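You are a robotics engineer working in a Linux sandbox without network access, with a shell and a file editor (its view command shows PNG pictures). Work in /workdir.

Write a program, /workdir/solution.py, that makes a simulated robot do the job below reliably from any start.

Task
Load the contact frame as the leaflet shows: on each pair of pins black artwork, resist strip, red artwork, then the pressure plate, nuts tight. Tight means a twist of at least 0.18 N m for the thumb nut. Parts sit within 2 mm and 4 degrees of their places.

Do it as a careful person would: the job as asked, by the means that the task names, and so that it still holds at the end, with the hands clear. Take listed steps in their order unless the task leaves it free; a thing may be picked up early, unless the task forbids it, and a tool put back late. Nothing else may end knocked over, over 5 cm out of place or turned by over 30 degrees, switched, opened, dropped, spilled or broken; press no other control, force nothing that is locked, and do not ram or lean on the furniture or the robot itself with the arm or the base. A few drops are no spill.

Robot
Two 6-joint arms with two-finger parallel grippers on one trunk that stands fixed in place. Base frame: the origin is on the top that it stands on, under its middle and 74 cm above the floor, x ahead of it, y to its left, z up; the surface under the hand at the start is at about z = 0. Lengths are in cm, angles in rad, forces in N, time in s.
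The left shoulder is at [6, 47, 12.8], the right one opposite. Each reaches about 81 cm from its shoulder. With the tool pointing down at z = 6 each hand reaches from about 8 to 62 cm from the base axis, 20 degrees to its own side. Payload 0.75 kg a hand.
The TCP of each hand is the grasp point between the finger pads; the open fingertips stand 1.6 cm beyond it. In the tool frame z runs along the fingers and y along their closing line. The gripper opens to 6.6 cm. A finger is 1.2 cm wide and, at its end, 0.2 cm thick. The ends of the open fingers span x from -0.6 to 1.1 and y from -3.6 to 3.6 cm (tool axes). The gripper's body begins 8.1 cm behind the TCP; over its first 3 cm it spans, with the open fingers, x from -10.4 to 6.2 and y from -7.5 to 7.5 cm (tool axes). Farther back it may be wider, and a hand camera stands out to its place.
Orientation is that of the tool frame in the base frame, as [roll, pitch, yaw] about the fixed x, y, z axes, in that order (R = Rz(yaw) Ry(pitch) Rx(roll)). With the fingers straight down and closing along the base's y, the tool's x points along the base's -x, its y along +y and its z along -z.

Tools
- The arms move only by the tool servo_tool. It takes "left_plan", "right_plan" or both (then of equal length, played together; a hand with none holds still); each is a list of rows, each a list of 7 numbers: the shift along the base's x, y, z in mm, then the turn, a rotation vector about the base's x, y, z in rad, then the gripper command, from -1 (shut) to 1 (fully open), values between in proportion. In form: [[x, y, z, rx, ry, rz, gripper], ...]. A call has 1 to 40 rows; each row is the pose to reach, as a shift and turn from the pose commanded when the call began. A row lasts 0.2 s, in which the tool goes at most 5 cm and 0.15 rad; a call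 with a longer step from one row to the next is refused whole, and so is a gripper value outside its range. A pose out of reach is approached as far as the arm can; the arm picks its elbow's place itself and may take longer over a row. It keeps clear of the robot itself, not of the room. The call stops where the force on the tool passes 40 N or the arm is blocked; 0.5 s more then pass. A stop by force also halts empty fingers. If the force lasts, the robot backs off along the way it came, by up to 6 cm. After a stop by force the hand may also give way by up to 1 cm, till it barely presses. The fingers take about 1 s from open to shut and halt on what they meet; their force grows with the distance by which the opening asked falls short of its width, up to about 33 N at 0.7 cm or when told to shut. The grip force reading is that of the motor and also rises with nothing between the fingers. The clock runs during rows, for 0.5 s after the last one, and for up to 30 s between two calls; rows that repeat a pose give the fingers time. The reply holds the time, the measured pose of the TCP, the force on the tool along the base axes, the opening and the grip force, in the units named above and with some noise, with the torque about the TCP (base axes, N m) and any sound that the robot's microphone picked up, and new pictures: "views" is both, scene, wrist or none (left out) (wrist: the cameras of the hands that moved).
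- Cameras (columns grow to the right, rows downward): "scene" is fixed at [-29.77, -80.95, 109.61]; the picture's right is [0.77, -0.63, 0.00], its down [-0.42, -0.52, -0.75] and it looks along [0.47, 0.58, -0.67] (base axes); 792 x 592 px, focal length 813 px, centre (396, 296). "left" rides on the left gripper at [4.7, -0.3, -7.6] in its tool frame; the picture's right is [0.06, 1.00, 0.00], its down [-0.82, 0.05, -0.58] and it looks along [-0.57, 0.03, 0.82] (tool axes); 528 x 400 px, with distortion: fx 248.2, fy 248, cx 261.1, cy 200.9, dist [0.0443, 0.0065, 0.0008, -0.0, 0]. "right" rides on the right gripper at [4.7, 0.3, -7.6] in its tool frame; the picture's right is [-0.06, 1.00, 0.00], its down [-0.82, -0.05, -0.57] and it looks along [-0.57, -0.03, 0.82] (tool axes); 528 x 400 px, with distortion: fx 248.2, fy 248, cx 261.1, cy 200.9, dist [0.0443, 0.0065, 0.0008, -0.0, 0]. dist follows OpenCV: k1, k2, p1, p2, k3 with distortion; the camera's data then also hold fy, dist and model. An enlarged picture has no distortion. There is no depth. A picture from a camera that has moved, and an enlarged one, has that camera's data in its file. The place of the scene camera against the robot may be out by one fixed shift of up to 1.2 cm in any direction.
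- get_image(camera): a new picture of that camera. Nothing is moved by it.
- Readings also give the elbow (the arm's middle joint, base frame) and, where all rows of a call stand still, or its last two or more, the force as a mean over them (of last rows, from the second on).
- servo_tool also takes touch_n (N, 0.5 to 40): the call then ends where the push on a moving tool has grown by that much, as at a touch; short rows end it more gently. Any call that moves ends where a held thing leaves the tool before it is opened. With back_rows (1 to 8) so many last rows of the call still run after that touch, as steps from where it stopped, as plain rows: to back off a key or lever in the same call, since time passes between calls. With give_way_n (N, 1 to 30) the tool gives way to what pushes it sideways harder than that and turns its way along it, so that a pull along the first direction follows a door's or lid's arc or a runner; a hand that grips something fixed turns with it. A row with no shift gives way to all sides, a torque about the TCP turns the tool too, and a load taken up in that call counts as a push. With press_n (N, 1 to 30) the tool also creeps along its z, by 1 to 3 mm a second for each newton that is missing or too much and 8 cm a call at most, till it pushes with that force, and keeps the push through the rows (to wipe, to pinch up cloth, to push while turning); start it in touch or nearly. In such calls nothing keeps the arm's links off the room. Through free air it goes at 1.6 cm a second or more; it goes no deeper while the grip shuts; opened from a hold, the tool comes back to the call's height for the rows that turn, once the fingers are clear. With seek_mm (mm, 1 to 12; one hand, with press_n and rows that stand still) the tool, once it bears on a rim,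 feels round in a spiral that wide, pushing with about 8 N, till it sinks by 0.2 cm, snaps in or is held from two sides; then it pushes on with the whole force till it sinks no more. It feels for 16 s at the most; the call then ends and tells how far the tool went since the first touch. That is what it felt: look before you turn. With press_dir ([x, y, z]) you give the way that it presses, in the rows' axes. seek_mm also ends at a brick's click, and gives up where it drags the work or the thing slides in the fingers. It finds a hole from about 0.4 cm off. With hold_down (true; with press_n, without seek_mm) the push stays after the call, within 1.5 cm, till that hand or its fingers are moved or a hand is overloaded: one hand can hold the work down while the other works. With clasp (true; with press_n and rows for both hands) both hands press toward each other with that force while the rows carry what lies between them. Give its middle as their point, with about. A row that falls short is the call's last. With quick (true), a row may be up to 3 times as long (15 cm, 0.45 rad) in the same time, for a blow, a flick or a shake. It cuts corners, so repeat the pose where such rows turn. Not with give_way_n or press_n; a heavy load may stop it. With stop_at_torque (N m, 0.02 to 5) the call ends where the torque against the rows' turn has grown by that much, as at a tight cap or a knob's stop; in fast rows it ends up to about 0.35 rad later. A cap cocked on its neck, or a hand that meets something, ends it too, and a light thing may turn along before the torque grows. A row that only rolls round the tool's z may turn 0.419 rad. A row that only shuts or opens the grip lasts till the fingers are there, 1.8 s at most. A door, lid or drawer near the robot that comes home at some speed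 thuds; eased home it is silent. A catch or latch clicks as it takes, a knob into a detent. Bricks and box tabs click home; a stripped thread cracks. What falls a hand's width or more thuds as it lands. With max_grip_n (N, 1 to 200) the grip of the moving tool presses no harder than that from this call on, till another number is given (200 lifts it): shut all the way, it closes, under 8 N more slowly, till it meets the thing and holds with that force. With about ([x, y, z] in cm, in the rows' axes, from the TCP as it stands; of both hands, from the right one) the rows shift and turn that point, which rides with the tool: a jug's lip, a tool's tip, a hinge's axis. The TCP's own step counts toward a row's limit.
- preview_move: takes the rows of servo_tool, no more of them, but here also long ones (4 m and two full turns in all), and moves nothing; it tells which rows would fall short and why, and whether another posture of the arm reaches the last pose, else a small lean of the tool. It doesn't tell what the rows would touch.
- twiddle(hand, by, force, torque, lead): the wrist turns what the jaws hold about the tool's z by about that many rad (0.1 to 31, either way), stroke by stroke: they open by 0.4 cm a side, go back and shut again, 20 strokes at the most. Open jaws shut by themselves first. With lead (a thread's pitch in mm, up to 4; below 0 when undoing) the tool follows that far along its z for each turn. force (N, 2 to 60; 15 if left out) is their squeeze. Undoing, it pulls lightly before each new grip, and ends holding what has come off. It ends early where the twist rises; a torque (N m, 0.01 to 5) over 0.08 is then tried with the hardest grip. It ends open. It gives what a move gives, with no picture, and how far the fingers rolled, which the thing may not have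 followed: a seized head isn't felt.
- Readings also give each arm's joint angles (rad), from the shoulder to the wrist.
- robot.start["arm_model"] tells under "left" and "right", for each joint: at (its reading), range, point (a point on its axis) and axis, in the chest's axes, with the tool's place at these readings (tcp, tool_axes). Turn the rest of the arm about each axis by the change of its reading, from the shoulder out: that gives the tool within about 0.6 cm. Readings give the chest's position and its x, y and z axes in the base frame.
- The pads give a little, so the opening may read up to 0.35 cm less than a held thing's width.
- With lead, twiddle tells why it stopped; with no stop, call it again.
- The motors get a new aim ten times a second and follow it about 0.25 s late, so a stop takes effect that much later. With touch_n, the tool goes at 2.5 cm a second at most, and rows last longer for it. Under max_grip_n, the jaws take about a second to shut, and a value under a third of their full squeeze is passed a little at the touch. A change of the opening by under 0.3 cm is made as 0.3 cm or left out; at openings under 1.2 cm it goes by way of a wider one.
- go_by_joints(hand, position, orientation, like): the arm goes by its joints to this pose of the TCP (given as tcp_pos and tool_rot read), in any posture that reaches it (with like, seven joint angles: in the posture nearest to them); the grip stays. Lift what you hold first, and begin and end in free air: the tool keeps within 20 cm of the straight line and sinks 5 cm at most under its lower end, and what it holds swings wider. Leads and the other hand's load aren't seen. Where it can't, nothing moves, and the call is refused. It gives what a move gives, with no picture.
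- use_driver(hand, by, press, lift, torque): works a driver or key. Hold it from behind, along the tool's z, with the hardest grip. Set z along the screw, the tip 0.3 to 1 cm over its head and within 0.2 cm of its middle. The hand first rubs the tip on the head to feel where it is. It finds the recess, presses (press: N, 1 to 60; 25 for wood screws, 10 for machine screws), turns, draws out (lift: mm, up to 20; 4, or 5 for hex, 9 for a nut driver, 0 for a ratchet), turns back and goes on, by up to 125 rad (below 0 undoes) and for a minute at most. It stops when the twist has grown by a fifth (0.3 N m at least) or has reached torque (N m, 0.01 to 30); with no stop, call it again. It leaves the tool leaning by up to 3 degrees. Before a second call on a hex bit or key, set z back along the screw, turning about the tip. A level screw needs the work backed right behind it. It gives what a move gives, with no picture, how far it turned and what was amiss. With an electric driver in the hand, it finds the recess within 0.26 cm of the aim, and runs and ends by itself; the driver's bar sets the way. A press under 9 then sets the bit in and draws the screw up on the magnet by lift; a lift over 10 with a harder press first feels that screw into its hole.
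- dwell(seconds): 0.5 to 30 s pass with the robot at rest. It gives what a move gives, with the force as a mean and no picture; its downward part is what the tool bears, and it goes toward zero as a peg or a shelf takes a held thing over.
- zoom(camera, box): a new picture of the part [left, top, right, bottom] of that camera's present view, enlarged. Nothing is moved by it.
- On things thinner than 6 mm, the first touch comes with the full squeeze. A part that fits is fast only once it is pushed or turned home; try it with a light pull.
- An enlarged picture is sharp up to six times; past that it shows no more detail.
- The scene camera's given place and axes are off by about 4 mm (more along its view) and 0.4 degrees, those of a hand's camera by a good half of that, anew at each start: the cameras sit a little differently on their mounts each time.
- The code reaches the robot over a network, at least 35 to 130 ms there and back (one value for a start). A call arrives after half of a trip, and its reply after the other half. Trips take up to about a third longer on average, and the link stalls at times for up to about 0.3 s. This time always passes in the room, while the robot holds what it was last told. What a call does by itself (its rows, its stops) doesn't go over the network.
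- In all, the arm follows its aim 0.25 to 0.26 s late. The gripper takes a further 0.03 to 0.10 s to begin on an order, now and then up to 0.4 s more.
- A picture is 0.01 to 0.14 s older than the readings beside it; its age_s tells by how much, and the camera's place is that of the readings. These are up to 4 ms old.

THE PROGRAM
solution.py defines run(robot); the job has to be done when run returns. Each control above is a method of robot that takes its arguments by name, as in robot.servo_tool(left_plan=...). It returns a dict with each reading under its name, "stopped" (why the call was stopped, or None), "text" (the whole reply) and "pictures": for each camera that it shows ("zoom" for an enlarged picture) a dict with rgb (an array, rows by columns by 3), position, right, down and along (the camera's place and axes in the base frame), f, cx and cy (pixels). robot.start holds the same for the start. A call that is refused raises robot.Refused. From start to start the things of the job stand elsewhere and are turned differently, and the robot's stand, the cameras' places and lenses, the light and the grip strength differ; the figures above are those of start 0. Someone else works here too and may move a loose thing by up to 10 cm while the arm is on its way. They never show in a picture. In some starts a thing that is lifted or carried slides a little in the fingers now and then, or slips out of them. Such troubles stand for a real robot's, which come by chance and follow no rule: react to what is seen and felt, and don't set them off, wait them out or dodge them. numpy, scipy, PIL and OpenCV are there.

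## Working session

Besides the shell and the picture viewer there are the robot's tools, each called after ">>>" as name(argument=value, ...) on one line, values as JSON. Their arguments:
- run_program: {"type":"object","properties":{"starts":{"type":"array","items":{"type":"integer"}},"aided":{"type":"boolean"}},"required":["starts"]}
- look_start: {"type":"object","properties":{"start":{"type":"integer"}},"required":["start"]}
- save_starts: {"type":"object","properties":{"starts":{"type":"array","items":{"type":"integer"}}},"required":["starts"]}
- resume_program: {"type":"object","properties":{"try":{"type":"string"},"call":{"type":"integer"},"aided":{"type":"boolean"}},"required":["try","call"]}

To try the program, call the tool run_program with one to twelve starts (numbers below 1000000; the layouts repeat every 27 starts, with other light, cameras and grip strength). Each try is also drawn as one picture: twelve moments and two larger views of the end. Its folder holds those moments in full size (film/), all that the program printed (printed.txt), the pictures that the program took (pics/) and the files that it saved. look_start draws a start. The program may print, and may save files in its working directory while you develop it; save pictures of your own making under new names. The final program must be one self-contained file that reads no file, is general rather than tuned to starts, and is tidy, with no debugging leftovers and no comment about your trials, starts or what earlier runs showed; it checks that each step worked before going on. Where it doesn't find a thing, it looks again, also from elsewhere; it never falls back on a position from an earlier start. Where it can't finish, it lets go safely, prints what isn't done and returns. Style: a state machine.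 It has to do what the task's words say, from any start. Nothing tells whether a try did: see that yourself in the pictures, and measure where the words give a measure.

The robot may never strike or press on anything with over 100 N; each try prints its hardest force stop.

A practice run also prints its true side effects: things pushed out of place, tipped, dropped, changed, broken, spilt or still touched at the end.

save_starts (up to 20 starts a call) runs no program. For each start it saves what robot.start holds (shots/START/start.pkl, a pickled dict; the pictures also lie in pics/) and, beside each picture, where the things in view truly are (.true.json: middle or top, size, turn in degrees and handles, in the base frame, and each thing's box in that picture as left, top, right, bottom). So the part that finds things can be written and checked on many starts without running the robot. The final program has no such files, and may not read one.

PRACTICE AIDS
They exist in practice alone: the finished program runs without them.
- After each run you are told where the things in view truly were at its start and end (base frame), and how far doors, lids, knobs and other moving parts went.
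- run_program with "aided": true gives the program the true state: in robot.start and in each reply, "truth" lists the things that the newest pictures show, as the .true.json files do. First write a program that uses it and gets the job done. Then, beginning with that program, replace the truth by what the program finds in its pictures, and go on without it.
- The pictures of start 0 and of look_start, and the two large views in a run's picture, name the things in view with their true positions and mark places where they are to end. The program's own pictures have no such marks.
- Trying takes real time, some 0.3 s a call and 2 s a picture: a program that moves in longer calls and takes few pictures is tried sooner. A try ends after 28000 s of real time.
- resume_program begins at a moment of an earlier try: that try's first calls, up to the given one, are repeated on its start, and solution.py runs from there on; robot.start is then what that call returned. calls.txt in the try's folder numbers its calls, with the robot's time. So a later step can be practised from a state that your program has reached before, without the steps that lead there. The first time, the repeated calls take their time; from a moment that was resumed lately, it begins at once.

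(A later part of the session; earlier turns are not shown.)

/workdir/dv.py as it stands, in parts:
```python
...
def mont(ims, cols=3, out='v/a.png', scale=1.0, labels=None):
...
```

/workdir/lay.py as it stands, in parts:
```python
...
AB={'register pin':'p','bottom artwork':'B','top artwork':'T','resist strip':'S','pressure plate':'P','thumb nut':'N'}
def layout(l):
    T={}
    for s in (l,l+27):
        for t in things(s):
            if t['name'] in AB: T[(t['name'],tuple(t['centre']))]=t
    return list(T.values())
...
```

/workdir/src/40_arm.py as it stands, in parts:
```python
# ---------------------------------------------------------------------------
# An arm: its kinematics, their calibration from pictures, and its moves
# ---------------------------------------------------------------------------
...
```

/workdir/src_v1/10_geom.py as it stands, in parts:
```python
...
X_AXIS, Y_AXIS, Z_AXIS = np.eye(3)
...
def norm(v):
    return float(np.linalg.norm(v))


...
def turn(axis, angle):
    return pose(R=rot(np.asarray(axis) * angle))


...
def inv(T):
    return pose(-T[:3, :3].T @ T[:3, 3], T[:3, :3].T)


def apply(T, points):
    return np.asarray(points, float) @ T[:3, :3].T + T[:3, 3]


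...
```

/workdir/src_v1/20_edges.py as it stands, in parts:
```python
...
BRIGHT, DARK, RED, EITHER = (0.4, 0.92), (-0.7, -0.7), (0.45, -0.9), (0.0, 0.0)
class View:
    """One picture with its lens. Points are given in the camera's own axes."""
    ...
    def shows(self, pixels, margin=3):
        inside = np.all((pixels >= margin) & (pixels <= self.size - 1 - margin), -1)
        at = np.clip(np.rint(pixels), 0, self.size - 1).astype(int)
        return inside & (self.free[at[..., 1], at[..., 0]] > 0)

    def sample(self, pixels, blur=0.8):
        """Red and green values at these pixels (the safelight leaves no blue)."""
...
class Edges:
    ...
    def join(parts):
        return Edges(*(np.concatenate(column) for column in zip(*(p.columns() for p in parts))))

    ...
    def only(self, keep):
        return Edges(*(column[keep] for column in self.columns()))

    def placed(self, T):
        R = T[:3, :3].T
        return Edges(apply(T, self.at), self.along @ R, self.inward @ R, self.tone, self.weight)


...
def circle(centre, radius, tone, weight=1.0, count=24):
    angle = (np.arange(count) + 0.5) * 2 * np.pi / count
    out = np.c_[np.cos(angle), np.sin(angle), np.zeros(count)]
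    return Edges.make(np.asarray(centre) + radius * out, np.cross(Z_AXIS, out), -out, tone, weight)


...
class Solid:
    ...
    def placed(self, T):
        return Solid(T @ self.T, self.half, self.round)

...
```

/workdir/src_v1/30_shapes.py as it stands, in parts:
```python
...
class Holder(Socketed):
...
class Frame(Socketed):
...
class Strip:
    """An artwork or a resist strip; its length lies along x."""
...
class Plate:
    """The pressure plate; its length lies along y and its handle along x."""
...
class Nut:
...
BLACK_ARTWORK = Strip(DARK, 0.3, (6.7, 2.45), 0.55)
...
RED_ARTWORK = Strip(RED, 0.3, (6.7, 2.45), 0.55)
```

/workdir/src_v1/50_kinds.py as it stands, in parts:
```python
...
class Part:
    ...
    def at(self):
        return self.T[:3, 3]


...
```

```bash
cd /workdir; cat devlib.py cell0.py e5.py e14.py; cat lib.py m.py dv.py lay.py reach.py
```

```text
# ---- development helpers (not in the final program)
import pickle, time
np.set_printoptions(suppress=True,linewidth=200,precision=2)
def draw(view,shape,T,others=(),im=None,col=(0,255,0),k=1):
    if im is None:
        im=view.rgb[:,:,::-1].copy(); im[...,0]=np.where(view.free>0,im[...,0],90)
        im=cv2.resize(im,None,fx=k,fy=k,interpolation=cv2.INTER_CUBIC)
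    e=seen_edges(shape,T,others); px,n,sh=project_edges(view,e,T)
    for u in px[sh]: cv2.circle(im,tuple(np.rint(((u+.5)*k-.5)*16).astype(int)),10,col,-1,cv2.LINE_AA,4)
    return im
NSAVE=[0]
def save(im,tag):
    NSAVE[0]+=1; cv2.imwrite(f'd{NSAVE[0]:03d}_{tag}.jpg',im,[cv2.IMWRITE_JPEG_QUALITY,90])
def calibrate(arm,F,W,views=None):
    c=W[:3,3]+(0,0,2)
    for k,(dist,head,lean) in enumerate(views or [(30,-30,20),(22,0,25),(30,-45,-10),(22,-90,20),(20,-180,25),(28,-170,-5),(20,-20,0),(20,90,25),(30,100,0),(18,20,20)]):
        T=arm.view_pose(c,dist,head*DEG,lean*DEG)
        if arm.posture(T) is None: print('skip',k); continue
        arm.go(T); v=arm.look(); T0=inv(arm.camera)@W
        doubt=arm.calibration.doubt(arm.q,T0); T1=T0
        if doubt[:3].max()>0.25: T1=slide_onto(v,F,T0,int(np.clip(doubt[:3].max()*2.5*v.f[0]/T0[2,3],14,60)),np.radians([-6,-4,-2,0,2,4,6]) if doubt[5]>1.5*DEG else [0])
        r=fit_shape([v],F,T1,[2,2,2,.1,.1,.1],[0.8,0.5,0.3,0.15,0.1])
        if r.support>.6: arm.calibration.learn(arm.q,r,W)
        else: print('calib view',k,'support',r.support)
    print('offsets',arm.calibration.offsets/DEG)
def truths(robot,name):
    r=robot.get_image(camera='scene'); L=r['truth']
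    L=L['things'] if isinstance(L,dict) else L
    return [t for t in L if t['name']==name]
def show(T): return '%s %s'%(T[:3,3],rot_vector(T[:3,:3])/DEG)
_fit=fit_shape; DEBUG={'on':True}
def fit_shape(views,shape,T,freedom,reaches,others=(),anchor=None):
    r=_fit(views,shape,T,freedom,reaches,others,anchor)
    if DEBUG['on']:
        im=draw(views[-1],shape,r.T,others); cv2.putText(im,'%.2f n%d'%(r.support,r.count),(380,18),0,.55,(255,255,255),1,cv2.LINE_AA)
        save(im,type(shape).__name__)
    return r
def layout_part(robot,name,pick):
    L=truths(robot,name); t=pick(L); z=t['foot_top_z'][0]
    return flat_pose(*t['centre'][:2],z,(t['yaw']+90)*DEG)
def extra(r): return [l for l in r['text'].split('\n') if l and not l.startswith(('left_','right_','chest','t:','left joints allow','right joints allow','truth'))]
class _P(pickle.Pickler):
    def persistent_id(s,o):
        if type(o).__name__ in('Robot','Counting'): return 'robot'
        if isinstance(o,type) and o.__module__==Arm.__module__: return o.__name__
        if isinstance(o,Kind): return [k for k,v in globals().items() if v is o][0]
        if callable(o) and hasattr(o,'__code__') and not hasattr(o,'__self__') and o.__module__==Arm.__module__: return 'None'
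class _U(pickle.Unpickler):
    def persistent_load(s,i): return s.robot if i=='robot' else None if i=='None' else globals()[i]
def checkpoint(obj,name):
    with open(name,'wb') as f: _P(f).dump(obj)
def restore(robot,path):
    u=_U(open(path,'rb')); u.robot=robot; return u.load()
TRAVEL=9.0
class Cell:
    def __init__(s,robot):
        s.robot=robot; s.L=Arm(robot,'left'); s.frame=Part(FRAME,shift(31,19,0),Frame()); s.seats=seats_in_order(); s.held=None
    def solids(s,arm,but=None):
        P=[(x.part,s.frame.T@shift(*x.at)) for x in s.seats if x.part and x.kind is not PIN]+[(s.frame,s.frame.T)]
        if s.held: P.append((s.held,arm.tool@s.inhand))
        return [so.placed(inv(arm.camera)@T) for p,T in P if p is not but for so in p.shape.solids]
    def travel(s,arm,T):
        low=lambda T:apply(T,FINGERTIP)[2]
        up=lambda T:shift(z=max(0,TRAVEL-low(T)))@T
        if low(arm.tool)<TRAVEL-1.5: arm.go(up(arm.tool))
        if low(T)<TRAVEL-1.5: arm.go(up(T))
        arm.go(T)
    def best(s,arm,poses):
        o=[(abs(q[5]),i) for i,T in enumerate(poses) for q in [arm.posture(T)] if q is not None and arm.posture(shift(z=8)@T) is not None]
        return min(o)[1]
    def refit(s,arm,part,wide,zoom=False,free=(1,1,.15,.015,.015,.1)):
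        v=arm.look(); T0=inv(arm.camera)@part.T; views=[v]; oth=s.solids(arm,part)
        if zoom: views.append(arm.zoom(v,apply(T0,part.shape.edges(inv(T0)[:3,3]).at)))
        T=slide_onto(v,part.shape,T0,16,(-.04,0,.04),oth) if wide else T0
        r=fit_shape(views,part.shape,T,free,[.5,.3,.15,.08] if wide else [.25,.12,.07],oth,T0); part.T=arm.camera@r.T
        0 and print('  see',part.kind.name,show(inv(T0)@r.T),'%.2f'%r.support,r.count); return r
    def grasp_pose(s,part,a):
        k=part.kind; return fingertips_at(apply(part.T@turn(Z_AXIS,a),(-k.back,0,k.tips)),yaw_of(part.T)+a,k.lean)
    def pick(s,arm,part):
        k=part.kind; a=k.turns[s.best(arm,[s.grasp_pose(part,a) for a in k.turns])]; over=k.height-k.tips+.8
        s.travel(arm,shift(z=over+5)@s.grasp_pose(part,a)); arm.set_fingers(k.opening); s.refit(arm,part,True,k.round,free=(1,1,.05,.005,.005,.001) if k.round else (1,1,.15,.015,.015,.1))
        arm.go(shift(z=over)@s.grasp_pose(part,a)); s.refit(arm,part,False,k.round,free=(.3,.3,.04,.005,.005,.001) if k.round else (.3,.3,.1,.01,.01,.03))
        G=s.grasp_pose(part,a); arm.settle(shift(z=over-.4)@G,sideways=.15,vertical=.3); arm.go(G); ok=arm.settle(G,sideways=.12,vertical=.12)
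        s.inhand=inv(arm.tool)@part.T; o=arm.set_fingers(0,k.force); s.inhand[1,3]=0; s.held=part
        for dz in (.6,1.6,4): arm.go(shift(z=dz)@G,touching=dz<2)
        print('pick',k.name,ok,o); s.measure(arm,True)
    def measure(s,arm,first=False,view=None):
        part=s.held; k=part.kind; v=view or arm.look(); T0=inv(arm.calibration.mount)@s.inhand; views=[v]; sh=HeldPin() if k is PIN else part.shape
        if k.round:
            views=[copy.copy(v),arm.zoom(v,apply(T0,sh.edges(inv(T0)[:3,3]).at))]
            for x in views: x.free=np.ones_like(x.free)
        r=fit_shape(views,sh,T0,[.1,.1,.04,.04,.04,.001] if k.round else [.2,.1,.1,.03,.06,.03],[.4,.25,.12,.06] if first else [.25,.12,.06],[] if k.round else s.solids(arm,part)); s.inhand=arm.calibration.mount@r.T
        print('  held',show(inv(T0)@r.T),'%.2f'%r.support,r.count,r.spread(k.marks[0])); return v
    def seat_pose(s,seat,a,h):
        k=seat.kind; P=s.frame.T@shift(*seat.at)@shift(z=h)@turn(Z_AXIS,a)
        return P@inv(s.inhand)
    def place(s,arm,seat,release=True):
        k=seat.kind; a=k.turns[s.best(arm,[s.seat_pose(seat,a,seat.entry) for a in k.turns])]
        s.travel(arm,s.seat_pose(seat,a,seat.entry+6)); s.refit(arm,s.frame,False,free=(.3,.3,.15,.008,.008,.02))
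        for attempt in range(6):
            arm.go(s.seat_pose(seat,a,seat.entry+.7),touching=attempt>0); s.measure(arm); s.refit(arm,s.frame,False,free=(.05,.05,.05,.003,.003,.005))
            marks=apply(s.inhand,k.marks); mid=marks.mean(0); d=arm.dip_slope(mid); d=d/-d[2]*(1,1,0)
            err=lambda:apply(arm.tool,marks)-apply(s.seat_pose(seat,a,seat.entry),marks)
            arm.settle(shift(*(-d*.22))@s.seat_pose(seat,a,seat.entry+.2),marks,.07,.1); e0=err()
            arm.dip(e0[:,2].mean()+(.8 if k.round else .55),mid); e1=err()
            if e1[:,2].max()>-.35: arm.dip(e1[:,2].mean()+.8,mid,.05)
            e2=err(); print(' try',(e0*10).round(1).tolist(),(e1[:,2]*10).round(1),(e2*10).round(1).tolist())
            if not k.round: s.measure(arm); marks=apply(s.inhand,k.marks); e2=err(); print('   then',(e2*10).round(1).tolist())
            if e2[:,2].max()<-.25 or k is NUT: break
        if not release: return
        h=seat.entry+e2[:,2].mean()
        while h>seat.let_go+.01:
            h=max(h-.6,seat.let_go); arm.go(s.seat_pose(seat,a,h),touching=True)
        print('  down',(err()+(0,0,seat.entry)).round(2).tolist())
        arm.set_fingers(k.width+1.2); arm.go(shift(z=4)@arm.tool); s.held=None
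TRAVEL=9.0
class Cell:
    def __init__(s,robot):
        s.robot=robot; s.L=Arm(robot,'left'); s.frame=Part(FRAME,shift(31,19,0),Frame()); s.seats=seats_in_order(); s.held=None
    def solids(s,arm,but=None):
        P=[(x.part,s.frame.T@shift(*x.at)) for x in s.seats if x.part and x.kind is not PIN]+[(s.frame,s.frame.T)]
        if s.held: P.append((s.held,arm.tool@s.inhand))
        return [so.placed(inv(arm.camera)@T) for p,T in P if p is not but for so in p.shape.solids]
    def travel(s,arm,T):
        low=lambda T:apply(T,FINGERTIP)[2]
        up=lambda T:shift(z=max(0,TRAVEL-low(T)))@T
        if low(arm.tool)<TRAVEL-1.5: arm.go(up(arm.tool))
        if low(T)<TRAVEL-1.5: arm.go(up(T))
        arm.go(T)
    def best(s,arm,poses):
        o=[(abs(q[5]),i) for i,T in enumerate(poses) for q in [arm.posture(T)] if q is not None and arm.posture(shift(z=8)@T) is not None]
        return min(o)[1]
    def refit(s,arm,part,wide,zoom=False,free=(1,1,.15,.015,.015,.1)):
        v=arm.look(); T0=inv(arm.camera)@part.T; views=[v]; oth=s.solids(arm,part)
        if zoom: views.append(arm.zoom(v,apply(T0,part.shape.edges(inv(T0)[:3,3]).at)))
        T=slide_onto(v,part.shape,T0,16,(-.04,0,.04),oth) if wide else T0
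        r=fit_shape(views,part.shape,T,free,[.5,.3,.15,.08] if wide else [.25,.12,.07],oth,T0); part.T=arm.camera@r.T
        print('  see',part.kind.name,show(inv(T0)@r.T),'%.2f'%r.support,r.count); return r
    def grasp_pose(s,part,a):
        k=part.kind; return fingertips_at(apply(part.T@turn(Z_AXIS,a),(-k.back,0,k.tips)),yaw_of(part.T)+a,k.lean)
    def pick(s,arm,part):
        k=part.kind; a=k.turns[s.best(arm,[s.grasp_pose(part,a) for a in k.turns])]; over=k.height-k.tips+.8
        s.travel(arm,shift(z=over+5)@s.grasp_pose(part,a)); arm.set_fingers(k.opening); s.refit(arm,part,True,k.round,free=(1,1,.05,.005,.005,.001) if k.round else (1,1,.15,.015,.015,.1))
        arm.go(shift(z=over)@s.grasp_pose(part,a)); s.refit(arm,part,False,k.round,free=(.3,.3,.04,.005,.005,.001) if k.round else (.3,.3,.1,.01,.01,.03))
        G=s.grasp_pose(part,a); arm.settle(shift(z=over-.4)@G,sideways=.15,vertical=.3); arm.go(G); ok=arm.settle(G,sideways=.12,vertical=.12)
        s.inhand=inv(arm.tool)@part.T; o=arm.set_fingers(0,k.force); s.inhand[1,3]=0; s.held=part
        for dz in (.6,1.6,4): arm.go(shift(z=dz)@G,touching=dz<2)
        print('pick',k.name,ok,o); s.measure(arm,True)
    def measure(s,arm,first=False,view=None):
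        part=s.held; k=part.kind; v=view or arm.look(); T0=inv(arm.calibration.mount)@s.inhand; views=[v]; sh=HeldPin() if k is PIN else part.shape
        if k.round:
            views=[copy.copy(v),arm.zoom(v,apply(T0,sh.edges(inv(T0)[:3,3]).at))]
            for x in views: x.free=np.ones_like(x.free)
        r=fit_shape(views,sh,T0,[.1,.1,.04,.04,.04,.001] if k.round else [.2,.1,.1,.03,.06,.03],[.4,.25,.12,.06] if first else [.25,.12,.06],[] if k.round else s.solids(arm,part)); s.inhand=arm.calibration.mount@r.T
        print('  held',show(inv(T0)@r.T),'%.2f'%r.support,r.count,r.spread(k.marks[0])); return v
    def seat_pose(s,seat,a,h):
        k=seat.kind; P=s.frame.T@shift(*seat.at)@shift(z=h)@turn(Z_AXIS,a)
        return P@inv(s.inhand)
    def place(s,arm,seat,release=True):
        k=seat.kind; a=k.turns[s.best(arm,[s.seat_pose(seat,a,seat.entry) for a in k.turns])]
        s.travel(arm,s.seat_pose(seat,a,seat.entry+6)); s.refit(arm,s.frame,False,free=(.3,.3,.15,.008,.008,.02))
        for attempt in range(6):
            arm.go(s.seat_pose(seat,a,seat.entry+.7),touching=attempt>0); s.measure(arm); s.refit(arm,s.frame,False,free=(.05,.05,.05,.003,.003,.005))
            marks=apply(s.inhand,k.marks); mid=marks.mean(0); d=arm.dip_slope(mid); d=d/-d[2]*(1,1,0)
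            err=lambda:apply(arm.tool,marks)-apply(s.seat_pose(seat,a,seat.entry),marks)
            arm.settle(shift(*(-d*.22))@s.seat_pose(seat,a,seat.entry+.2),marks,.07,.1); e0=err()
            arm.dip(e0[:,2].mean()+(.8 if k.round else .55),mid); e1=err()
            if e1[:,2].max()>-.35: arm.dip(e1[:,2].mean()+.8,mid,.05)
            e2=err(); print(' try',(e0*10).round(1).tolist(),(e1[:,2]*10).round(1),(e2*10).round(1).tolist())
            if not k.round: s.measure(arm); marks=apply(s.inhand,k.marks); e2=err(); print('   then',(e2*10).round(1).tolist())
            if e2[:,2].max()<-.25 or k is NUT: break
        if not release: return
        h=seat.entry+e2[:,2].mean()
        while h>seat.let_go+.01:
            h=max(h-.6,seat.let_go); arm.go(s.seat_pose(seat,a,h),touching=True)
        print('  down',(err()+(0,0,seat.entry)).round(2).tolist())
        arm.set_fingers(k.width+1.2); arm.go(shift(z=4)@arm.tool); s.held=None
def run(robot):
    tr=truths(robot,'register pin'); pins=np.array([t['centre'] for t in tr]); yaw=tr[0]['yaw']*DEG
    near=lambda L:max(L,key=lambda t:t['centre'][1])
    P={k:Part(k,layout_part(robot,n,near)) for k,n in((BLACK,'bottom artwork'),(RESIST,'resist strip'),(RED_FILM,'top artwork'),(PLATE,'pressure plate'),(NUT,'thumb nut'))}
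    P2={k:Part(k,layout_part(robot,n,lambda L:min(L,key=lambda t:t['centre'][1]))) for k,n in((BLACK,'bottom artwork'),(RESIST,'resist strip'),(RED_FILM,'top artwork'),(NUT,'thumb nut'))}
    C=Cell(robot); L=C.L; DEBUG['on']=False; calibrate(L,C.frame.shape,C.frame.T)
    for i,seat in enumerate(C.seats[:11]):
        DEBUG['on']=i>=10; k=seat.kind
        if i in(8,9): continue
        if i==10: seat.at=(0,0,2.9); seat.entry=2.5
        part=Part(PIN,flat_pose(*pins[i][:2],.4,0),Pin(1.0)) if k is PIN else P2[k] if i in(4,6,8) else P[k]
        C.pick(L,part); C.place(L,seat); seat.part=part
        if k is PIN: C.frame.shape.filled.append(i)
        else: part.T=C.frame.T@shift(*seat.at); C.refit(L,part,False,free=(.3,.3,.3,.03,.03,.03))
    C.pick(L,P[NUT]); C.place(L,C.seats[11],False)
    for i in range(5):
        r=L.call('twiddle',hand='left',by=[6,25,31,31,31][i],force=15,torque=.25,lead=1.0); print('TW',r['stopped'],r['t'],apply(L.tool,FINGERTIP),[l for l in r['text'].split('\n') if not l.startswith(('left_','right_','chest','t:'))]); L.look()
def nut_truth(r):
    t=[t for t in r['truth'] if t['name']=='thumb nut' and t['centre'][2]>3]
    return [(x['centre'],x['yaw'],x['tilt']) for x in t]
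def run(robot):
    now=robot.start; robot.start=pickle.load(open('/workdir/shots/18/start.pkl','rb'))
    C=Cell(robot); L=C.L; L.read(robot.dwell(seconds=.5)); L.command=L.slack.command(L.q); L.slack.covariance[18:,18:]*=9; DEBUG['on']=False
    L.go(shift(z=10)@L.tool)
    C.frame.shape.filled=[0,1,2,3]
    for i in (4,5,6,7): C.seats[i].part=Part(C.seats[i].kind,np.eye(4))
    C.seats[10].at=(0,0,2.9); C.seats[10].part=Part(PLATE,np.eye(4)); C.frame.shape.body=Frame.body+[so.placed(shift(*x.at)) for x in C.seats if x.part for so in x.part.shape.solids]+[block((0,0),(4.2,11.8),(2.85,3.7))]
    calibrate(L,C.frame.shape,C.frame.T); DEBUG['on']=True
    NUT.back=.1
    C.best=lambda arm,poses:3
    nut=Part(NUT,shift(16.2,8.3,0))
    C.pick(L,nut); C.best=lambda arm,poses:21; seat=C.seats[11]; seat.at=(0,-10,3.7); seat.entry=1.7; C.place(L,seat,False)
    print('inhand',show(C.inhand))
    nut.T=L.tool@C.inhand; C.held=None; P=np.array((.05,0,1.62)); n=0
    for i in range(16):
        if i<10: L.roll(-2.85)
        else:
            c=L.slack.command(L.q,np.array([0,.5,0,0,0,0])); a=0; step=.27; fine=0
            while c[5]-a>-2.7 and fine<16:
                a+=step
                r=L.play([c-(0,0,0,0,0,a)]); r2=L.call('dwell',seconds=1); t=r2['left_wrist_torque'][2]
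                if t>.13: step=.06
                fine+=step<.1
                if fine: print('%.3f %.3f'%(L.q[5],L.command[5]-L.q[5]),r['left_wrist_torque'][2],t,r['left_opening'],apply(L.tool,P),[(x['centre'],x['yaw']) for x in robot.get_image(camera='scene')['truth'] if x['name'] in('thumb nut','pressure plate') and x['centre'][2]>3],extra(r))
                else: print(t,end=' ')
                if r['stopped']: break
            if fine: break
        nut.T[:2,3]=apply(L.tool,P)[:2]; L.set_fingers(4.0)
        L.roll(2.85); nut.T[:3,:3]=np.eye(3)
        if C.refit(L,nut,True,True,free=(.5,.5,.15,.005,.005,.001)).support<.5: break
        R=hand_axes(yaw_of(L.tool)+np.pi); G=pose(nut.at+(0,0,.35)-R@P,R)
        ok=L.settle(G,(P,),.07,.15); L.set_fingers(0,200)
import glob as _g
exec(''.join(open(f).read()+'\n' for f in sorted(_g.glob('/workdir/src/*.py')))+open('/workdir/devlib.py').read())
from dv import *
#!/usr/bin/env python3
# usage: m.py run_glob pattern [cols] [scale] [slice]
import sys,os; from dv import *
d=sorted(glob.glob('runs/'+sys.argv[1]))[-1]; fs=sorted(sum([glob.glob(d+'/'+p) for p in sys.argv[2].split(',')],[]))
if len(sys.argv)>5: fs=eval('fs['+sys.argv[5]+']')
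if os.path.exists('v/a.png'): os.remove('v/a.png')
mont(fs,int(sys.argv[3]) if len(sys.argv)>3 else 3,scale=float(sys.argv[4]) if len(sys.argv)>4 else 1,labels=[os.path.basename(f)[:-4] for f in fs]); print(d,len(fs))
import cv2, numpy as np, json, glob, pickle, os
def mont(ims, cols=3, out='v/a.png', scale=1.0, labels=None):
    ims=[cv2.imread(i) if isinstance(i,str) else i for i in ims]
    ims=[cv2.cvtColor(i,cv2.COLOR_GRAY2BGR) if i.ndim==2 else i for i in ims]
    if scale!=1: ims=[cv2.resize(i,None,fx=scale,fy=scale,interpolation=cv2.INTER_AREA if scale<1 else cv2.INTER_CUBIC) for i in ims]
    h=max(i.shape[0] for i in ims); w=max(i.shape[1] for i in ims)
    cols=min(cols,len(ims)); rows=(len(ims)+cols-1)//cols
    M=np.zeros((rows*h,cols*w,3),np.uint8)
    for k,i in enumerate(ims):
        y,x=k//cols*h,k%cols*w
        M[y:y+i.shape[0],x:x+i.shape[1]]=i
        if labels: cv2.putText(M,str(labels[k]),(x+5,y+18),0,0.55,(255,255,255),1,cv2.LINE_AA)
    cv2.imwrite(out,M)
def last(n=1): return sorted(glob.glob('runs/*'))[-n]
def loadpic(path):
    p=json.load(open(path[:-4]+'.json'))
    for k in ('position','right','down','along','dist'):
        if k in p: p[k]=np.array(p[k],float)
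    p['rgb']=cv2.imread(path)[:,:,::-1].copy()
    return p
import json,glob,numpy as np,pickle
def things(s):
    T={}
    for f in glob.glob(f'shots/{s}/pics/*.true.json'):
        for t in json.load(open(f))['things']:
            T[(t['name'],tuple(t['centre']))]=t
    return list(T.values())
AB={'register pin':'p','bottom artwork':'B','top artwork':'T','resist strip':'S','pressure plate':'P','thumb nut':'N'}
def layout(l):
    T={}
    for s in (l,l+27):
        for t in things(s):
            if t['name'] in AB: T[(t['name'],tuple(t['centre']))]=t
    return list(T.values())
if __name__=='__main__':
  for l in range(27):
    L=layout(l); o=f'{l:2d} '
    g=lambda k:[t for t in L if AB[t['name']]==k]
    p=np.array([t['centre'][:2] for t in g('p')])
    o+='H(%.0f,%.0f|%d n%d) '%(*p.mean(0),g('p')[0]['yaw'],len(p)) if len(p) else 'H? '
    for k in 'BST':
        for t in sorted(g(k),key=lambda t:-t['centre'][1]):
            if t['centre'][1]<20 or k=='S': o+='%s(%.0f,%.0f|%d) '%(k,*t['centre'][:2],t['yaw'])
    for k in 'PN':
        for t in g(k): o+='%s(%.0f,%.0f%s) '%(k,*t['centre'][:2],'|%d'%t['yaw'] if k=='P' else '')
    print(o)
from lib import *
from lay import layout,AB
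st=pickle.load(open('shots/0/start.pkl','rb')); ch={s:Chain(st,s) for s in('left','right')}
def elbow(c,T):
    here, there = (P[:2, 3] - c.shoulder[:2] for P in (c.tool, T))
    swing = wrap(np.arctan2(there[1], there[0]) - np.arctan2(here[1], here[0]))
    q = np.array([c.at[0] + swing * c.axes[0, 2], 0.2, 1.5, 0.0, 1.4, 0.0]); q[5]=pose_gap(c.forward(q)[0], T)[5]
    q=c.solve(T,q); return q
for l in range(27):
    o='%2d'%l
    for k in 'BST':
        t=min([t for t in layout(l) if AB[t['name']]==k],key=lambda t:t['centre'][1])
        P=flat_pose(*t['centre'][:2],1.4,(t['yaw']+90)*DEG); o+='  %s(%2.0f,%3.0f)'%(k,*t['centre'][:2])
        for side in ('left','right') if k=='T' else ('left',):
            a=0 if side=='left' else np.pi; o+=' '+side[0]
            for lean,back in ((20,2),(30,2),(30,-2)):
                q=elbow(ch[side],shift(z=3)@fingertips_at(apply(P@turn(Z_AXIS,a),(-back,0,-.3)),yaw_of(P)+a,lean*DEG))
                o+=' %3s'%('-' if q is None else '%.1f'%q[2])
    print(o)
q=elbow(ch['left'],fingertips_at(np.r_[40,-5,1.],np.pi/2,.5));print(q)
for side in ch:
  for z in (0.35,8):
    print(side,z,[(r,None if q is None else round(q[2],2)) for r in (54,56,58,60,61,62,63) for q in [elbow(ch[side],fingertips_at(np.r_[6+r,47 if side=='left' else -47,z],0))]])
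```

```bash
cd /workdir; python3 lay.py; ls shots/0 shots/0/pics; ls runs | tail -5
```

```text
 0 H(18,39|84 n5) B(38,-6|-22) S(48,42|8) S(31,-3|-22) T(46,-9|-22) P(48,19|-87) N(16,-6) N(18,14) 
 1 H(22,44|76 n4) B(38,-5|-8) S(49,42|0) S(30,-4|-8) T(46,-6|-8) P(46,19|-90) N(34,-15) N(17,-4) 
 2 H(17,35|75 n4) B(40,-6|-19) S(49,39|-1) S(32,-4|-19) T(47,-9|-19) P(46,16|-94) N(10,-4) N(16,14) 
 3 H(19,31|90 n4) B(40,-6|5) S(48,44|2) S(32,-7|5) T(48,-5|5) P(46,16|-85) N(25,-15) N(15,16) 
 4 H(22,43|103 n4) B(41,-5|2) S(52,43|10) S(33,-5|2) T(49,-4|2) P(48,19|-86) N(17,12) N(26,-16) 
 5 H(12,30|60 n4) B(35,-4|-13) S(57,39|-3) S(28,-2|-13) T(43,-6|-13) P(46,17|-85) N(19,-9) N(18,17) 
 6 H(18,31|99 n4) B(43,-5|-9) S(49,43|8) S(35,-3|-9) T(51,-6|-9) P(47,19|-83) N(20,-2) N(36,-16) 
 7 H(23,45|87 n4) B(36,-8|4) S(48,42|8) S(28,-9|4) T(44,-8|4) P(12,24|81) N(46,22) N(20,0) 
 8 H(15,34|58 n4) B(40,-4|0) S(58,41|-1) S(32,-4|0) T(48,-4|0) P(48,20|-89) N(15,11) N(40,-15) 
 9 H(24,45|77 n4) B(46,-8|-10) S(50,46|5) S(38,-6|-10) T(53,-9|-10) P(48,20|-90) N(14,15) N(24,-0) 
10 H(16,35|76 n4) B(38,-4|-10) S(48,44|6) S(30,-3|-10) T(46,-6|-10) P(46,20|-96) N(10,16) N(20,-12) 
11 H(21,41|70 n4) B(35,-3|-9) S(48,41|-5) S(27,-2|-9) T(43,-4|-9) P(47,18|-93) N(26,-13) N(16,9) 
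12 H(20,43|80 n4) B(40,-2|3) S(48,43|3) S(48,43|3) S(32,-3|3) T(48,-2|3) P(48,21|-89) N(18,-15) N(26,-14) N(26,-14) 
13 H(22,43|101 n4) B(37,-2|4) S(47,44|3) S(29,-3|4) T(45,-2|4) P(47,20|-82) N(10,10) N(27,-14) 
14 H(16,37|61 n4) B(36,-4|3) S(48,42|3) S(28,-4|3) T(44,-3|3) P(46,20|-89) N(6,11) N(25,-14) 
15 H(22,44|107 n4) B(33,-4|-14) S(50,42|0) S(25,-2|-14) T(41,-6|-14) P(47,16|-89) N(13,33) N(22,-15) 
16 H(18,37|81 n4) B(41,-7|-1) S(49,42|-6) S(33,-7|-1) T(49,-7|-1) P(48,21|-90) N(24,1) N(16,-12) 
17 H(23,43|77 n4) B(37,-5|-8) S(48,45|2) S(29,-4|-8) T(45,-6|-8) P(45,17|-91) N(19,-12) N(25,-16) 
18 H(17,32|98 n4) B(34,-3|-3) S(48,42|-11) S(26,-3|-3) T(42,-4|-3) P(46,19|-86) N(10,11) N(16,8) 
19 H(22,45|77 n4) B(42,-3|5) S(49,42|-7) S(34,-3|5) T(50,-2|5) P(47,19|-98) N(12,13) N(46,-14) 
20 H(26,42|90 n4) B(40,-4|5) S(49,45|-3) S(32,-4|5) T(48,-3|5) P(48,22|-90) N(50,-14) N(8,9) 
21 H(19,30|84 n4) B(40,-6|-2) S(48,46|0) S(32,-6|-2) T(48,-6|-2) P(47,17|-99) N(25,-11) N(10,-2) 
22 H(16,35|70 n4) B(48,-6|16) S(48,45|13) S(40,-8|16) T(56,-4|16) P(47,22|-85) N(22,-12) N(16,24) 
23 H(18,29|81 n4) B(35,-4|-5) S(50,47|1) S(27,-3|-5) T(43,-4|-5) P(48,21|-91) N(20,-12) N(50,-5) 
24 H(22,45|70 n4) B(40,-4|0) S(49,44|-7) S(32,-4|0) T(48,-4|0) P(46,16|-87) N(18,28) N(43,-16) 
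25 H(11,32|55 n4) B(39,-10|1) S(48,42|0) S(31,-10|1) T(47,-9|1) P(47,22|-86) N(18,20) N(26,1) 
26 H(15,30|81 n4) B(38,-7|13) S(48,41|1) S(30,-9|13) T(46,-5|13) P(47,20|-96) N(23,2) N(12,15) 
shots/0:
pics
start.pkl

shots/0/pics:
000_left.json
000_left.png
000_left.true.json
000_right.json
000_right.png
000_right.true.json
000_scene.json
000_scene.png
000_scene.true.json
034_start18
035_start18
036_start18
037_start18
038_start18
```

View /workdir/start0/pics/000_scene.png

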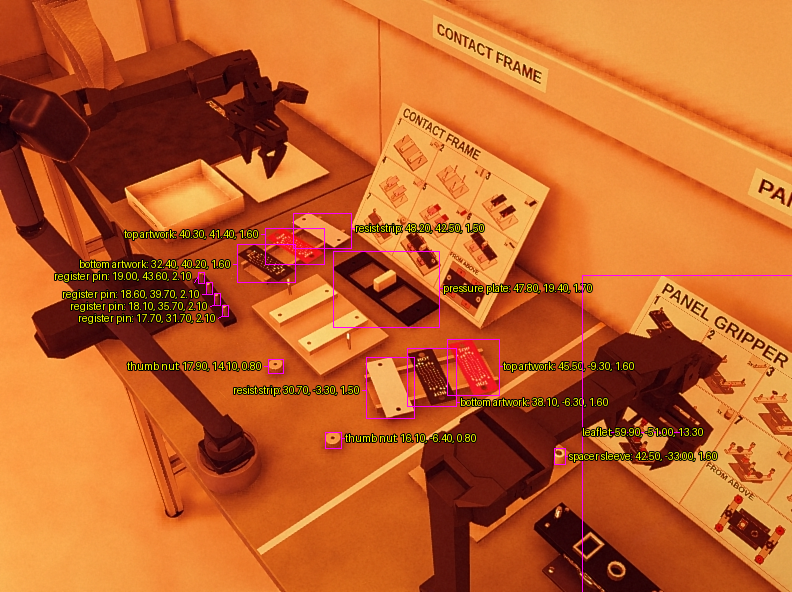

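```bash
cd /workdir; python3 -c "
from dv import *
mont([f'shots/{s}/pics/000_scene.png' for s in (1,2,5,7,9,14,20,22,25)],3,scale=.8,labels=(1,2,5,7,9,14,20,22,25))
"; python3 -c "
import json;print(json.dumps(json.load(open('/workdir/shots/3/pics/000_scene.true.json')))[:1500])"
```

```text
{"time_s": 0.0, "things": [{"name": "register pin", "centre": [18.6, 36.6, 2.1], "size": [0.8, 0.8, 3.4], "yaw": 90.0, "tilt": 0, "foot_top_z": [0.4, 3.8], "box": [232, 315, 237, 327]}, {"name": "register pin", "centre": [18.6, 32.6, 2.1], "size": [0.8, 0.8, 3.4], "yaw": 90.0, "tilt": 0, "foot_top_z": [0.4, 3.8], "box": [242, 322, 248, 334]}, {"name": "register pin", "centre": [18.5, 28.6, 2.1], "size": [0.8, 0.8, 3.4], "yaw": 90.0, "tilt": 0, "foot_top_z": [0.4, 3.8], "box": [254, 330, 259, 342]}, {"name": "register pin", "centre": [18.5, 24.6, 2.1], "size": [0.8, 0.8, 3.4], "yaw": 90.0, "tilt": 0, "foot_top_z": [0.4, 3.8], "box": [265, 337, 271, 350]}, {"name": "bottom artwork", "centre": [32.5, 43.4, 1.6], "size": [5.0, 13.5, 0.3], "yaw": 2.0, "tilt": 0, "foot_top_z": [1.4, 1.7], "box": [247, 280, 299, 305]}, {"name": "resist strip", "centre": [48.5, 44.1, 1.5], "size": [5.0, 13.5, 0.2], "yaw": 2.0, "tilt": 0, "foot_top_z": [1.4, 1.6], "box": [300, 259, 352, 282]}, {"name": "top artwork", "centre": [40.5, 43.8, 1.6], "size": [5.0, 13.5, 0.3], "yaw": 2.0, "tilt": 0, "foot_top_z": [1.4, 1.7], "box": [275, 269, 327, 294]}, {"name": "bottom artwork", "centre": [40.1, -6.0, 1.6], "size": [5.0, 13.5, 0.3], "yaw": 5.0, "tilt": 0, "foot_top_z": [1.4, 1.7], "box": [426, 348, 500, 386]}, {"name": "resist strip", "centre": [32.1, -6.7, 1.5], "size": [5.0, 13.5, 0.2], "yaw": 5.0, "tilt": 0, "foot_top_z": [1.4, 1.6], "box": [398, 367, 477, 410]}, {"name": "top artwork", "centre": [48.1
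```

View /workdir/v/a.png

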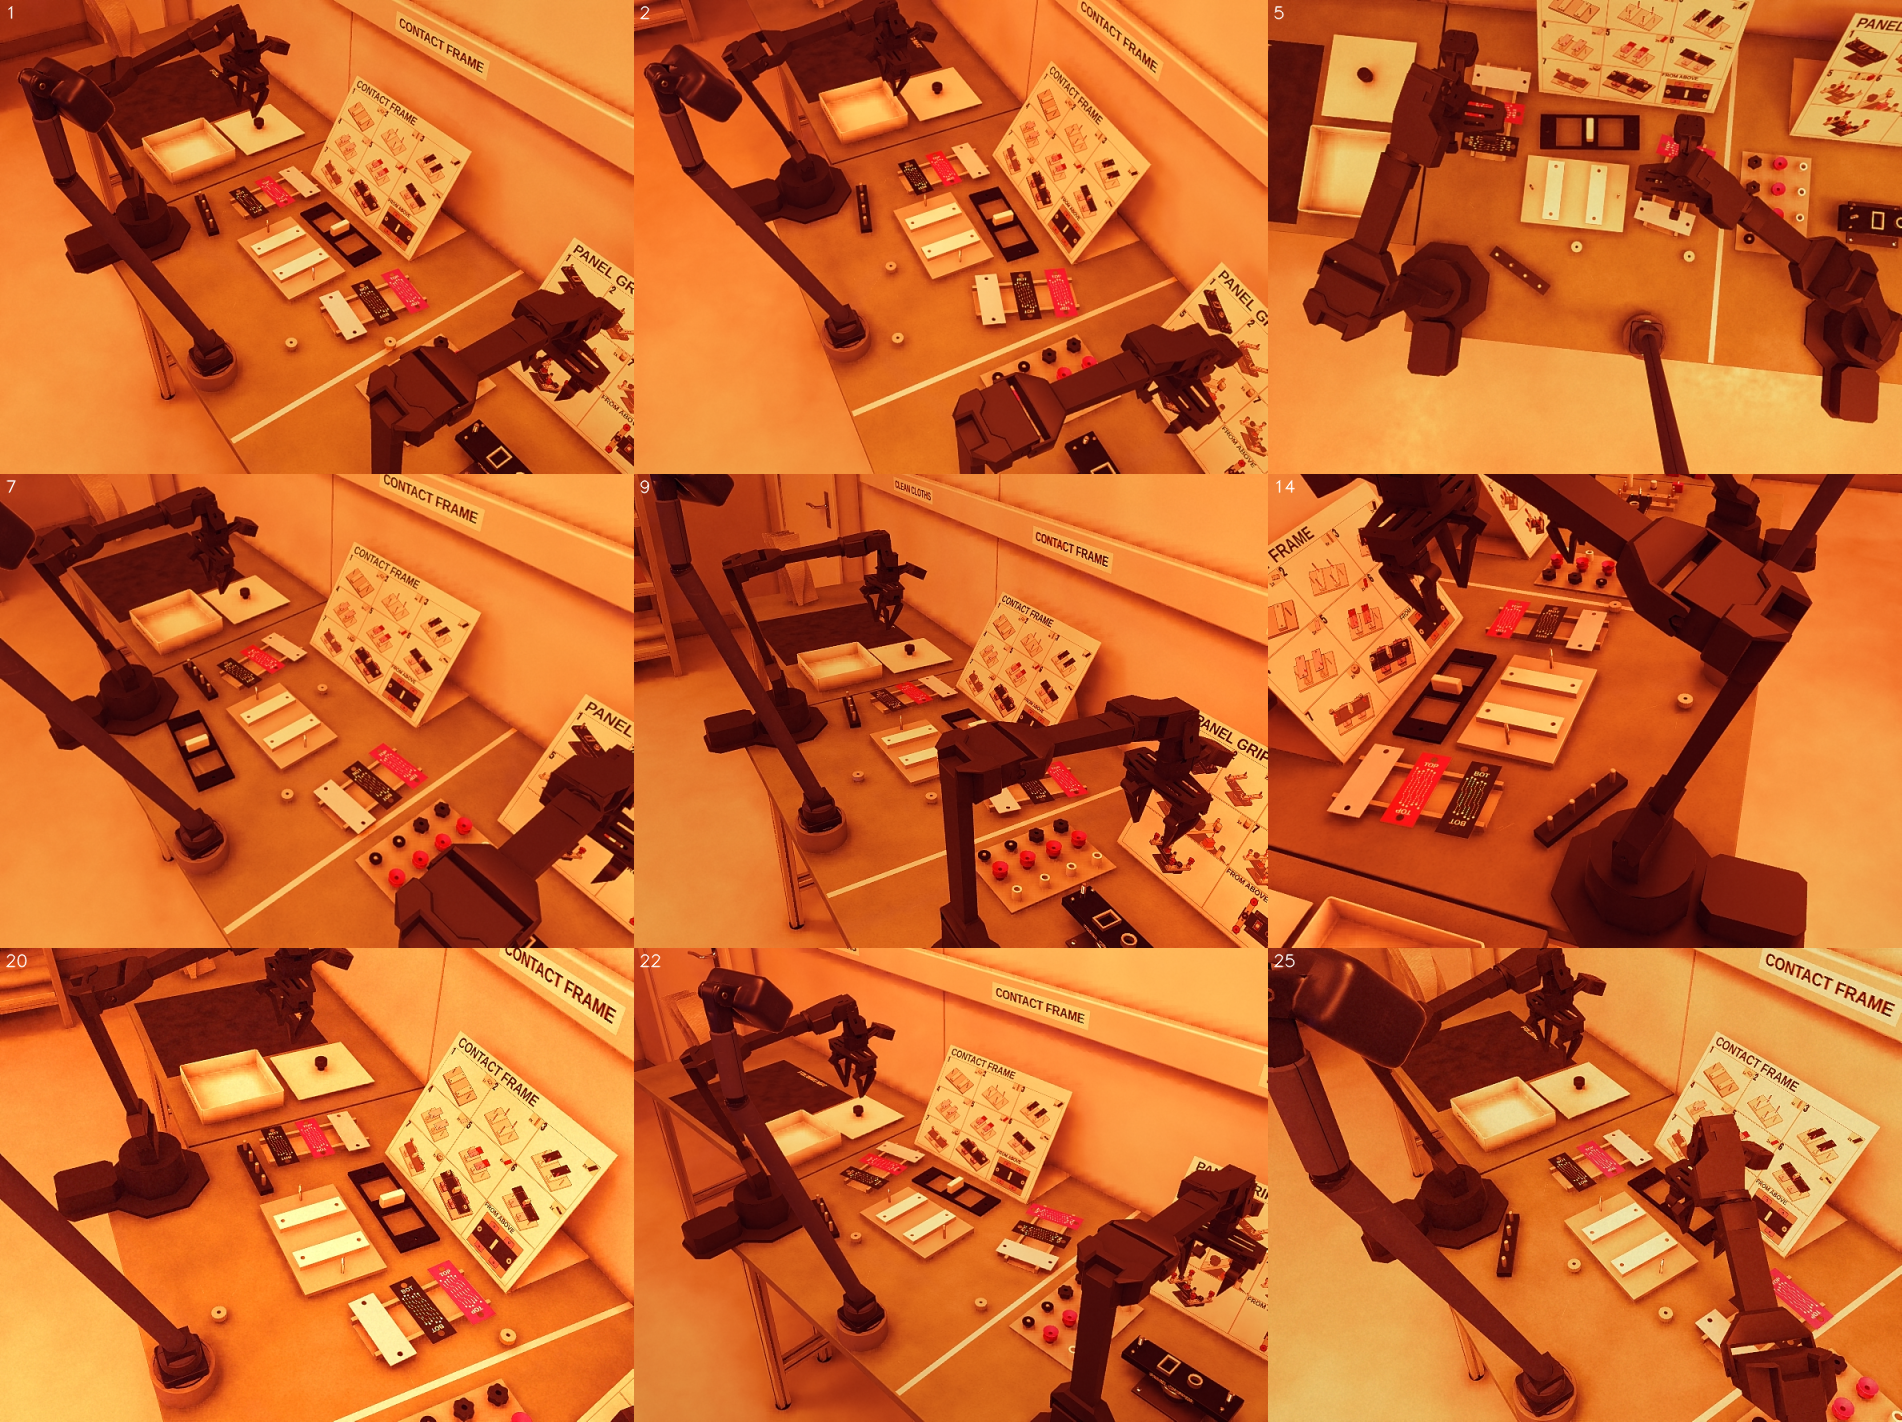

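```bash
cd /workdir; cat > src/35_search.py <<'E'
# ---------------------------------------------------------------------------
# Searching a picture for a shape that may lie anywhere on the bench
# ---------------------------------------------------------------------------


class Overhead:
    """A part of the bench as one view shows it, redrawn from straight above."""
    STEP, WAYS = 0.2, 24

    def __init__(self, view, camera, low, high):
        self.view, self.camera = view, camera
        spans = [np.arange(a, b, self.STEP) for a, b in zip(low, high)]
        self.grid = np.stack(np.meshgrid(*spans), -1)
        self.levels = {}

    def level(self, height):
        """Colour slopes along x and y of what lies at this height, and where the view shows it."""
        if height not in self.levels:
            points = apply(inv(self.camera), np.insert(self.grid, 2, height, axis=2))
            pixels = self.view.pixels(points)
            image = self.view.sample(pixels)
            slopes = [cv2.Sobel(image, cv2.CV_32F, dx, 1 - dx) / 8 for dx in (1, 0)]
            self.levels[height] = slopes, self.view.shows(pixels) & (points[..., 2] > 1)
        return self.levels[height]

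    def edge_map(self, heights, tone, way):
        """From 0 to 1: is there such an edge nearby, with its inside toward this way?"""
        angle, maps = way * 2 * np.pi / self.WAYS, []
        cos, sin = np.float32(np.cos(angle)), np.float32(np.sin(angle))
        for height in heights:
            (dx, dy), shown = self.level(height)
            across, along = dx * cos + dy * sin, dy * cos - dx * sin
            if any(tone):
                across, along = across @ np.float32(tone), np.abs(along @ np.float32(tone))
            else:
                across, along = (cv2.magnitude(*cv2.split(v)) for v in (across, along))
            strength = np.maximum(across - 1.5 * along, 0)
            maps.append(np.where(shown, strength / (strength + 2 + 0.5 * along), np.float32(0.25)))
        return cv2.dilate(np.max(maps, axis=0), np.ones((2, 2), np.uint8))

    def matches(self, edges, heights, period, least, count):
        """The best places (x, y, yaw) for a flat pattern of edges that repeats after period."""
        radius = np.linalg.norm(edges.at[:, :2], axis=1).max()
        edges = edges.only(np.arange(0, len(edges.at), max(1, len(edges.at) // 60)))
        pad, (rows, columns) = int(radius / self.STEP) + 2, self.grid.shape[:2]
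        best, best_yaw, maps = np.zeros((rows, columns), np.float32), np.zeros((rows, columns)), {}
        for yaw in np.linspace(0, period, int(period * radius / 0.4) + 1, endpoint=False):
            turned, score = edges.placed(turn(Z_AXIS, yaw)), np.zeros_like(best)
            ways = np.arctan2(turned.inward[:, 1], turned.inward[:, 0]) * self.WAYS / (2 * np.pi)
            cells = np.rint(turned.at[:, :2] / self.STEP).astype(int) + pad
            for (x, y), tone, way in zip(cells, edges.tone, np.rint(ways).astype(int) % self.WAYS):
                key = (tuple(tone), way)
                if key not in maps:
                    maps[key] = np.pad(self.edge_map(heights, *key), pad, constant_values=0.25)
                score += maps[key][y:y + rows, x:x + columns]
            best_yaw[score > best] = yaw
            best = np.maximum(best, score)
        places = []
        while len(places) < count and best.max() > least * len(edges.at):
            row, column = np.unravel_index(best.argmax(), best.shape)
            places.append((*self.grid[row, column], best_yaw[row, column], best.max() / len(edges.at)))
            cv2.circle(best, (int(column), int(row)), int(2.0 / self.STEP), 0, -1)
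        return places
E
cat > s1.py <<'E'
from lib import *
import time,sys
from lay import layout,AB
top=np.array([0,0,1000.])
def flat(e): return e.only(np.abs(e.along[:,2])<.1)
ANY=Strip(EITHER,.25,(6.75,2.5),.5)
K={'F':(Frame(),(1.135,2.4),np.pi),'H':(Holder(),(0,1.4),np.pi),'B':(BLACK_ARTWORK,(1.7,),np.pi),'T':(RED_ARTWORK,(1.7,),np.pi),'S':(Strip(BRIGHT,.2,(6.75,2.5),.45),(1.6,),np.pi),'P':(Plate(),(0,.8),np.pi),'N':(Nut(),(1.6,),0)}
for s in eval(sys.argv[1]):
    st=pickle.load(open(f'shots/{s}/start.pkl','rb')); v=View(st['pictures']['scene']); L=layout(s%27)
    tr={k:[t['centre'][:2] for t in L if AB[t['name']]==k] for k in 'BTSPNp'}; tr['F']=[(31,19)]; tr['H']=[np.mean(tr['p'],0)]
    t0=time.time(); O=Overhead(v,v.read_pose,(0,-22),(66,56)); o='%2d'%s
    for k,(sh,hs,per) in K.items():
        m=O.matches(flat(sh.edges(top)),hs,per,.3,3 if k in'BTSN' else 2)
        o+=' |'+k+' '+' '.join('%s%.0f'%('*' if min(norm(np.subtract(p[:2],t)) for t in tr[k])<2.8 else '',p[3]*100) for p in m)
    print(o,'%.1fs'%(time.time()-t0))
E
python3 s1.py 'range(27)'
```

```text
 0 |F *90 59 |H 85 81 |B *77 *69 55 |T *68 *62 51 |S *88 *85 81 |P *86 62 |N *90 *88 63 2.6s
 1 |F *90 *62 |H *91 *85 |B *83 *78 59 |T *71 *67 59 |S *88 *88 78 |P *88 67 |N *91 *86 58 2.5s
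 2 |F *90 *59 |H *93 81 |B *86 *77 59 |T *77 *68 58 |S *89 *88 76 |P *90 63 |N *90 *89 62 2.4s
 3 |F *86 *71 |H *87 76 |B *76 *62 56 |T *62 *54 53 |S *88 80 *80 |P *79 66 |N *89 *87 62 2.5s
 4 |F *91 64 |H 82 81 |B *85 *79 63 |T *76 *70 61 |S *91 *87 78 |P *89 68 |N *90 *88 66 2.5s
 5 |F *91 60 |H *90 *74 |B *75 56 56 |T *49 48 *45 |S *88 *81 *57 |P *89 62 |N *92 *92 63 2.5s
 6 |F *90 *59 |H *81 80 |B *82 *72 55 |T *66 *62 56 |S *86 *84 82 |P *82 64 |N *90 *80 62 2.5s
 7 |F *90 59 |H *87 81 |B *84 *72 57 |T *75 *64 60 |S *90 *85 79 |P *89 *64 |N *91 *88 60 2.5s
 8 |F *67 52 |H *92 *81 |B *85 *85 59 |T *76 *67 62 |S *89 57 55 |P 64 53 |N *92 *90 60 2.4s
 9 |F *71 *59 |H *89 *84 |B *69 54 53 |T *63 *60 *51 |S *86 82 53 |P 50 50 |N *88 *86 68 2.5s
10 |F *91 61 |H *92 83 |B *83 *78 63 |T *72 *66 62 |S *91 *88 66 |P *88 66 |N *92 *91 59 2.1s
11 |F *91 *63 |H *91 *84 |B *85 *80 58 |T *75 *69 60 |S *90 *89 72 |P *86 63 |N *92 *91 64 2.2s
12 |F *90 60 |H *87 78 |B *77 57 56 |T *64 *63 *47 |S *85 78 71 |P 53 53 |N *90 *89 55 2.2s
13 |F *91 62 |H *88 80 |B *80 *60 58 |T *69 *53 51 |S *88 77 *69 |P 60 57 |N *92 *89 58 2.3s
14 |F *93 63 |H *88 82 |B *81 *70 *61 |T *81 *72 *57 |S *91 *89 72 |P *89 65 |N *92 *82 61 2.1s
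15 |F *92 67 |H *92 82 |B *89 *86 *60 |T *80 *66 63 |S *93 *90 64 |P *78 59 |N *90 *85 65 2.3s
16 |F *90 61 |H *86 82 |B *85 *77 *62 |T *76 *67 *57 |S *90 *86 77 |P *91 64 |N *92 *91 68 2.2s
17 |F 69 *59 |H *91 81 |B *82 *77 58 |T *78 *65 *52 |S *91 *87 64 |P 55 55 |N *88 86 67 2.4s
18 |F *91 62 |H 83 81 |B *84 *77 *64 |T *79 *69 *54 |S *90 *89 80 |P *88 *67 |N *90 *89 60 2.4s
19 |F *63 49 |H *89 *79 |B *80 *75 53 |T *77 *68 *49 |S *85 49 48 |P 54 53 |N *90 *90 61 2.5s
20 |F *90 64 |H *92 84 |B *85 *81 63 |T *74 *70 62 |S *90 *88 63 |P *92 69 |N *91 *91 67 2.5s
21 |F *91 60 |H *88 82 |B *84 *77 61 |T *76 *69 56 |S *90 *86 79 |P *89 *66 |N *92 *91 65 2.6s
22 |F *89 *61 |H *80 79 |B *83 *72 *52 |T *67 61 *60 |S *89 *85 82 |P *81 61 |N *89 *88 59 2.6s
23 |F *89 64 |H *85 80 |B *82 *70 60 |T *70 61 *58 |S *88 *85 79 |P *85 64 |N *91 *89 61 2.6s
24 |F *92 62 |H *90 85 |B *85 *78 63 |T *79 *70 59 |S *90 *87 76 |P *90 75 |N *90 *84 61 2.6s
25 |F *92 *64 |H *91 80 |B *83 57 55 |T *64 *62 61 |S *88 63 63 |P *64 56 |N *91 *91 59 2.8s
26 |F *89 59 |H *89 *82 |B *84 *74 56 |T *72 *65 61 |S *86 *85 81 |P *82 64 |N *90 *89 60 2.6s
```

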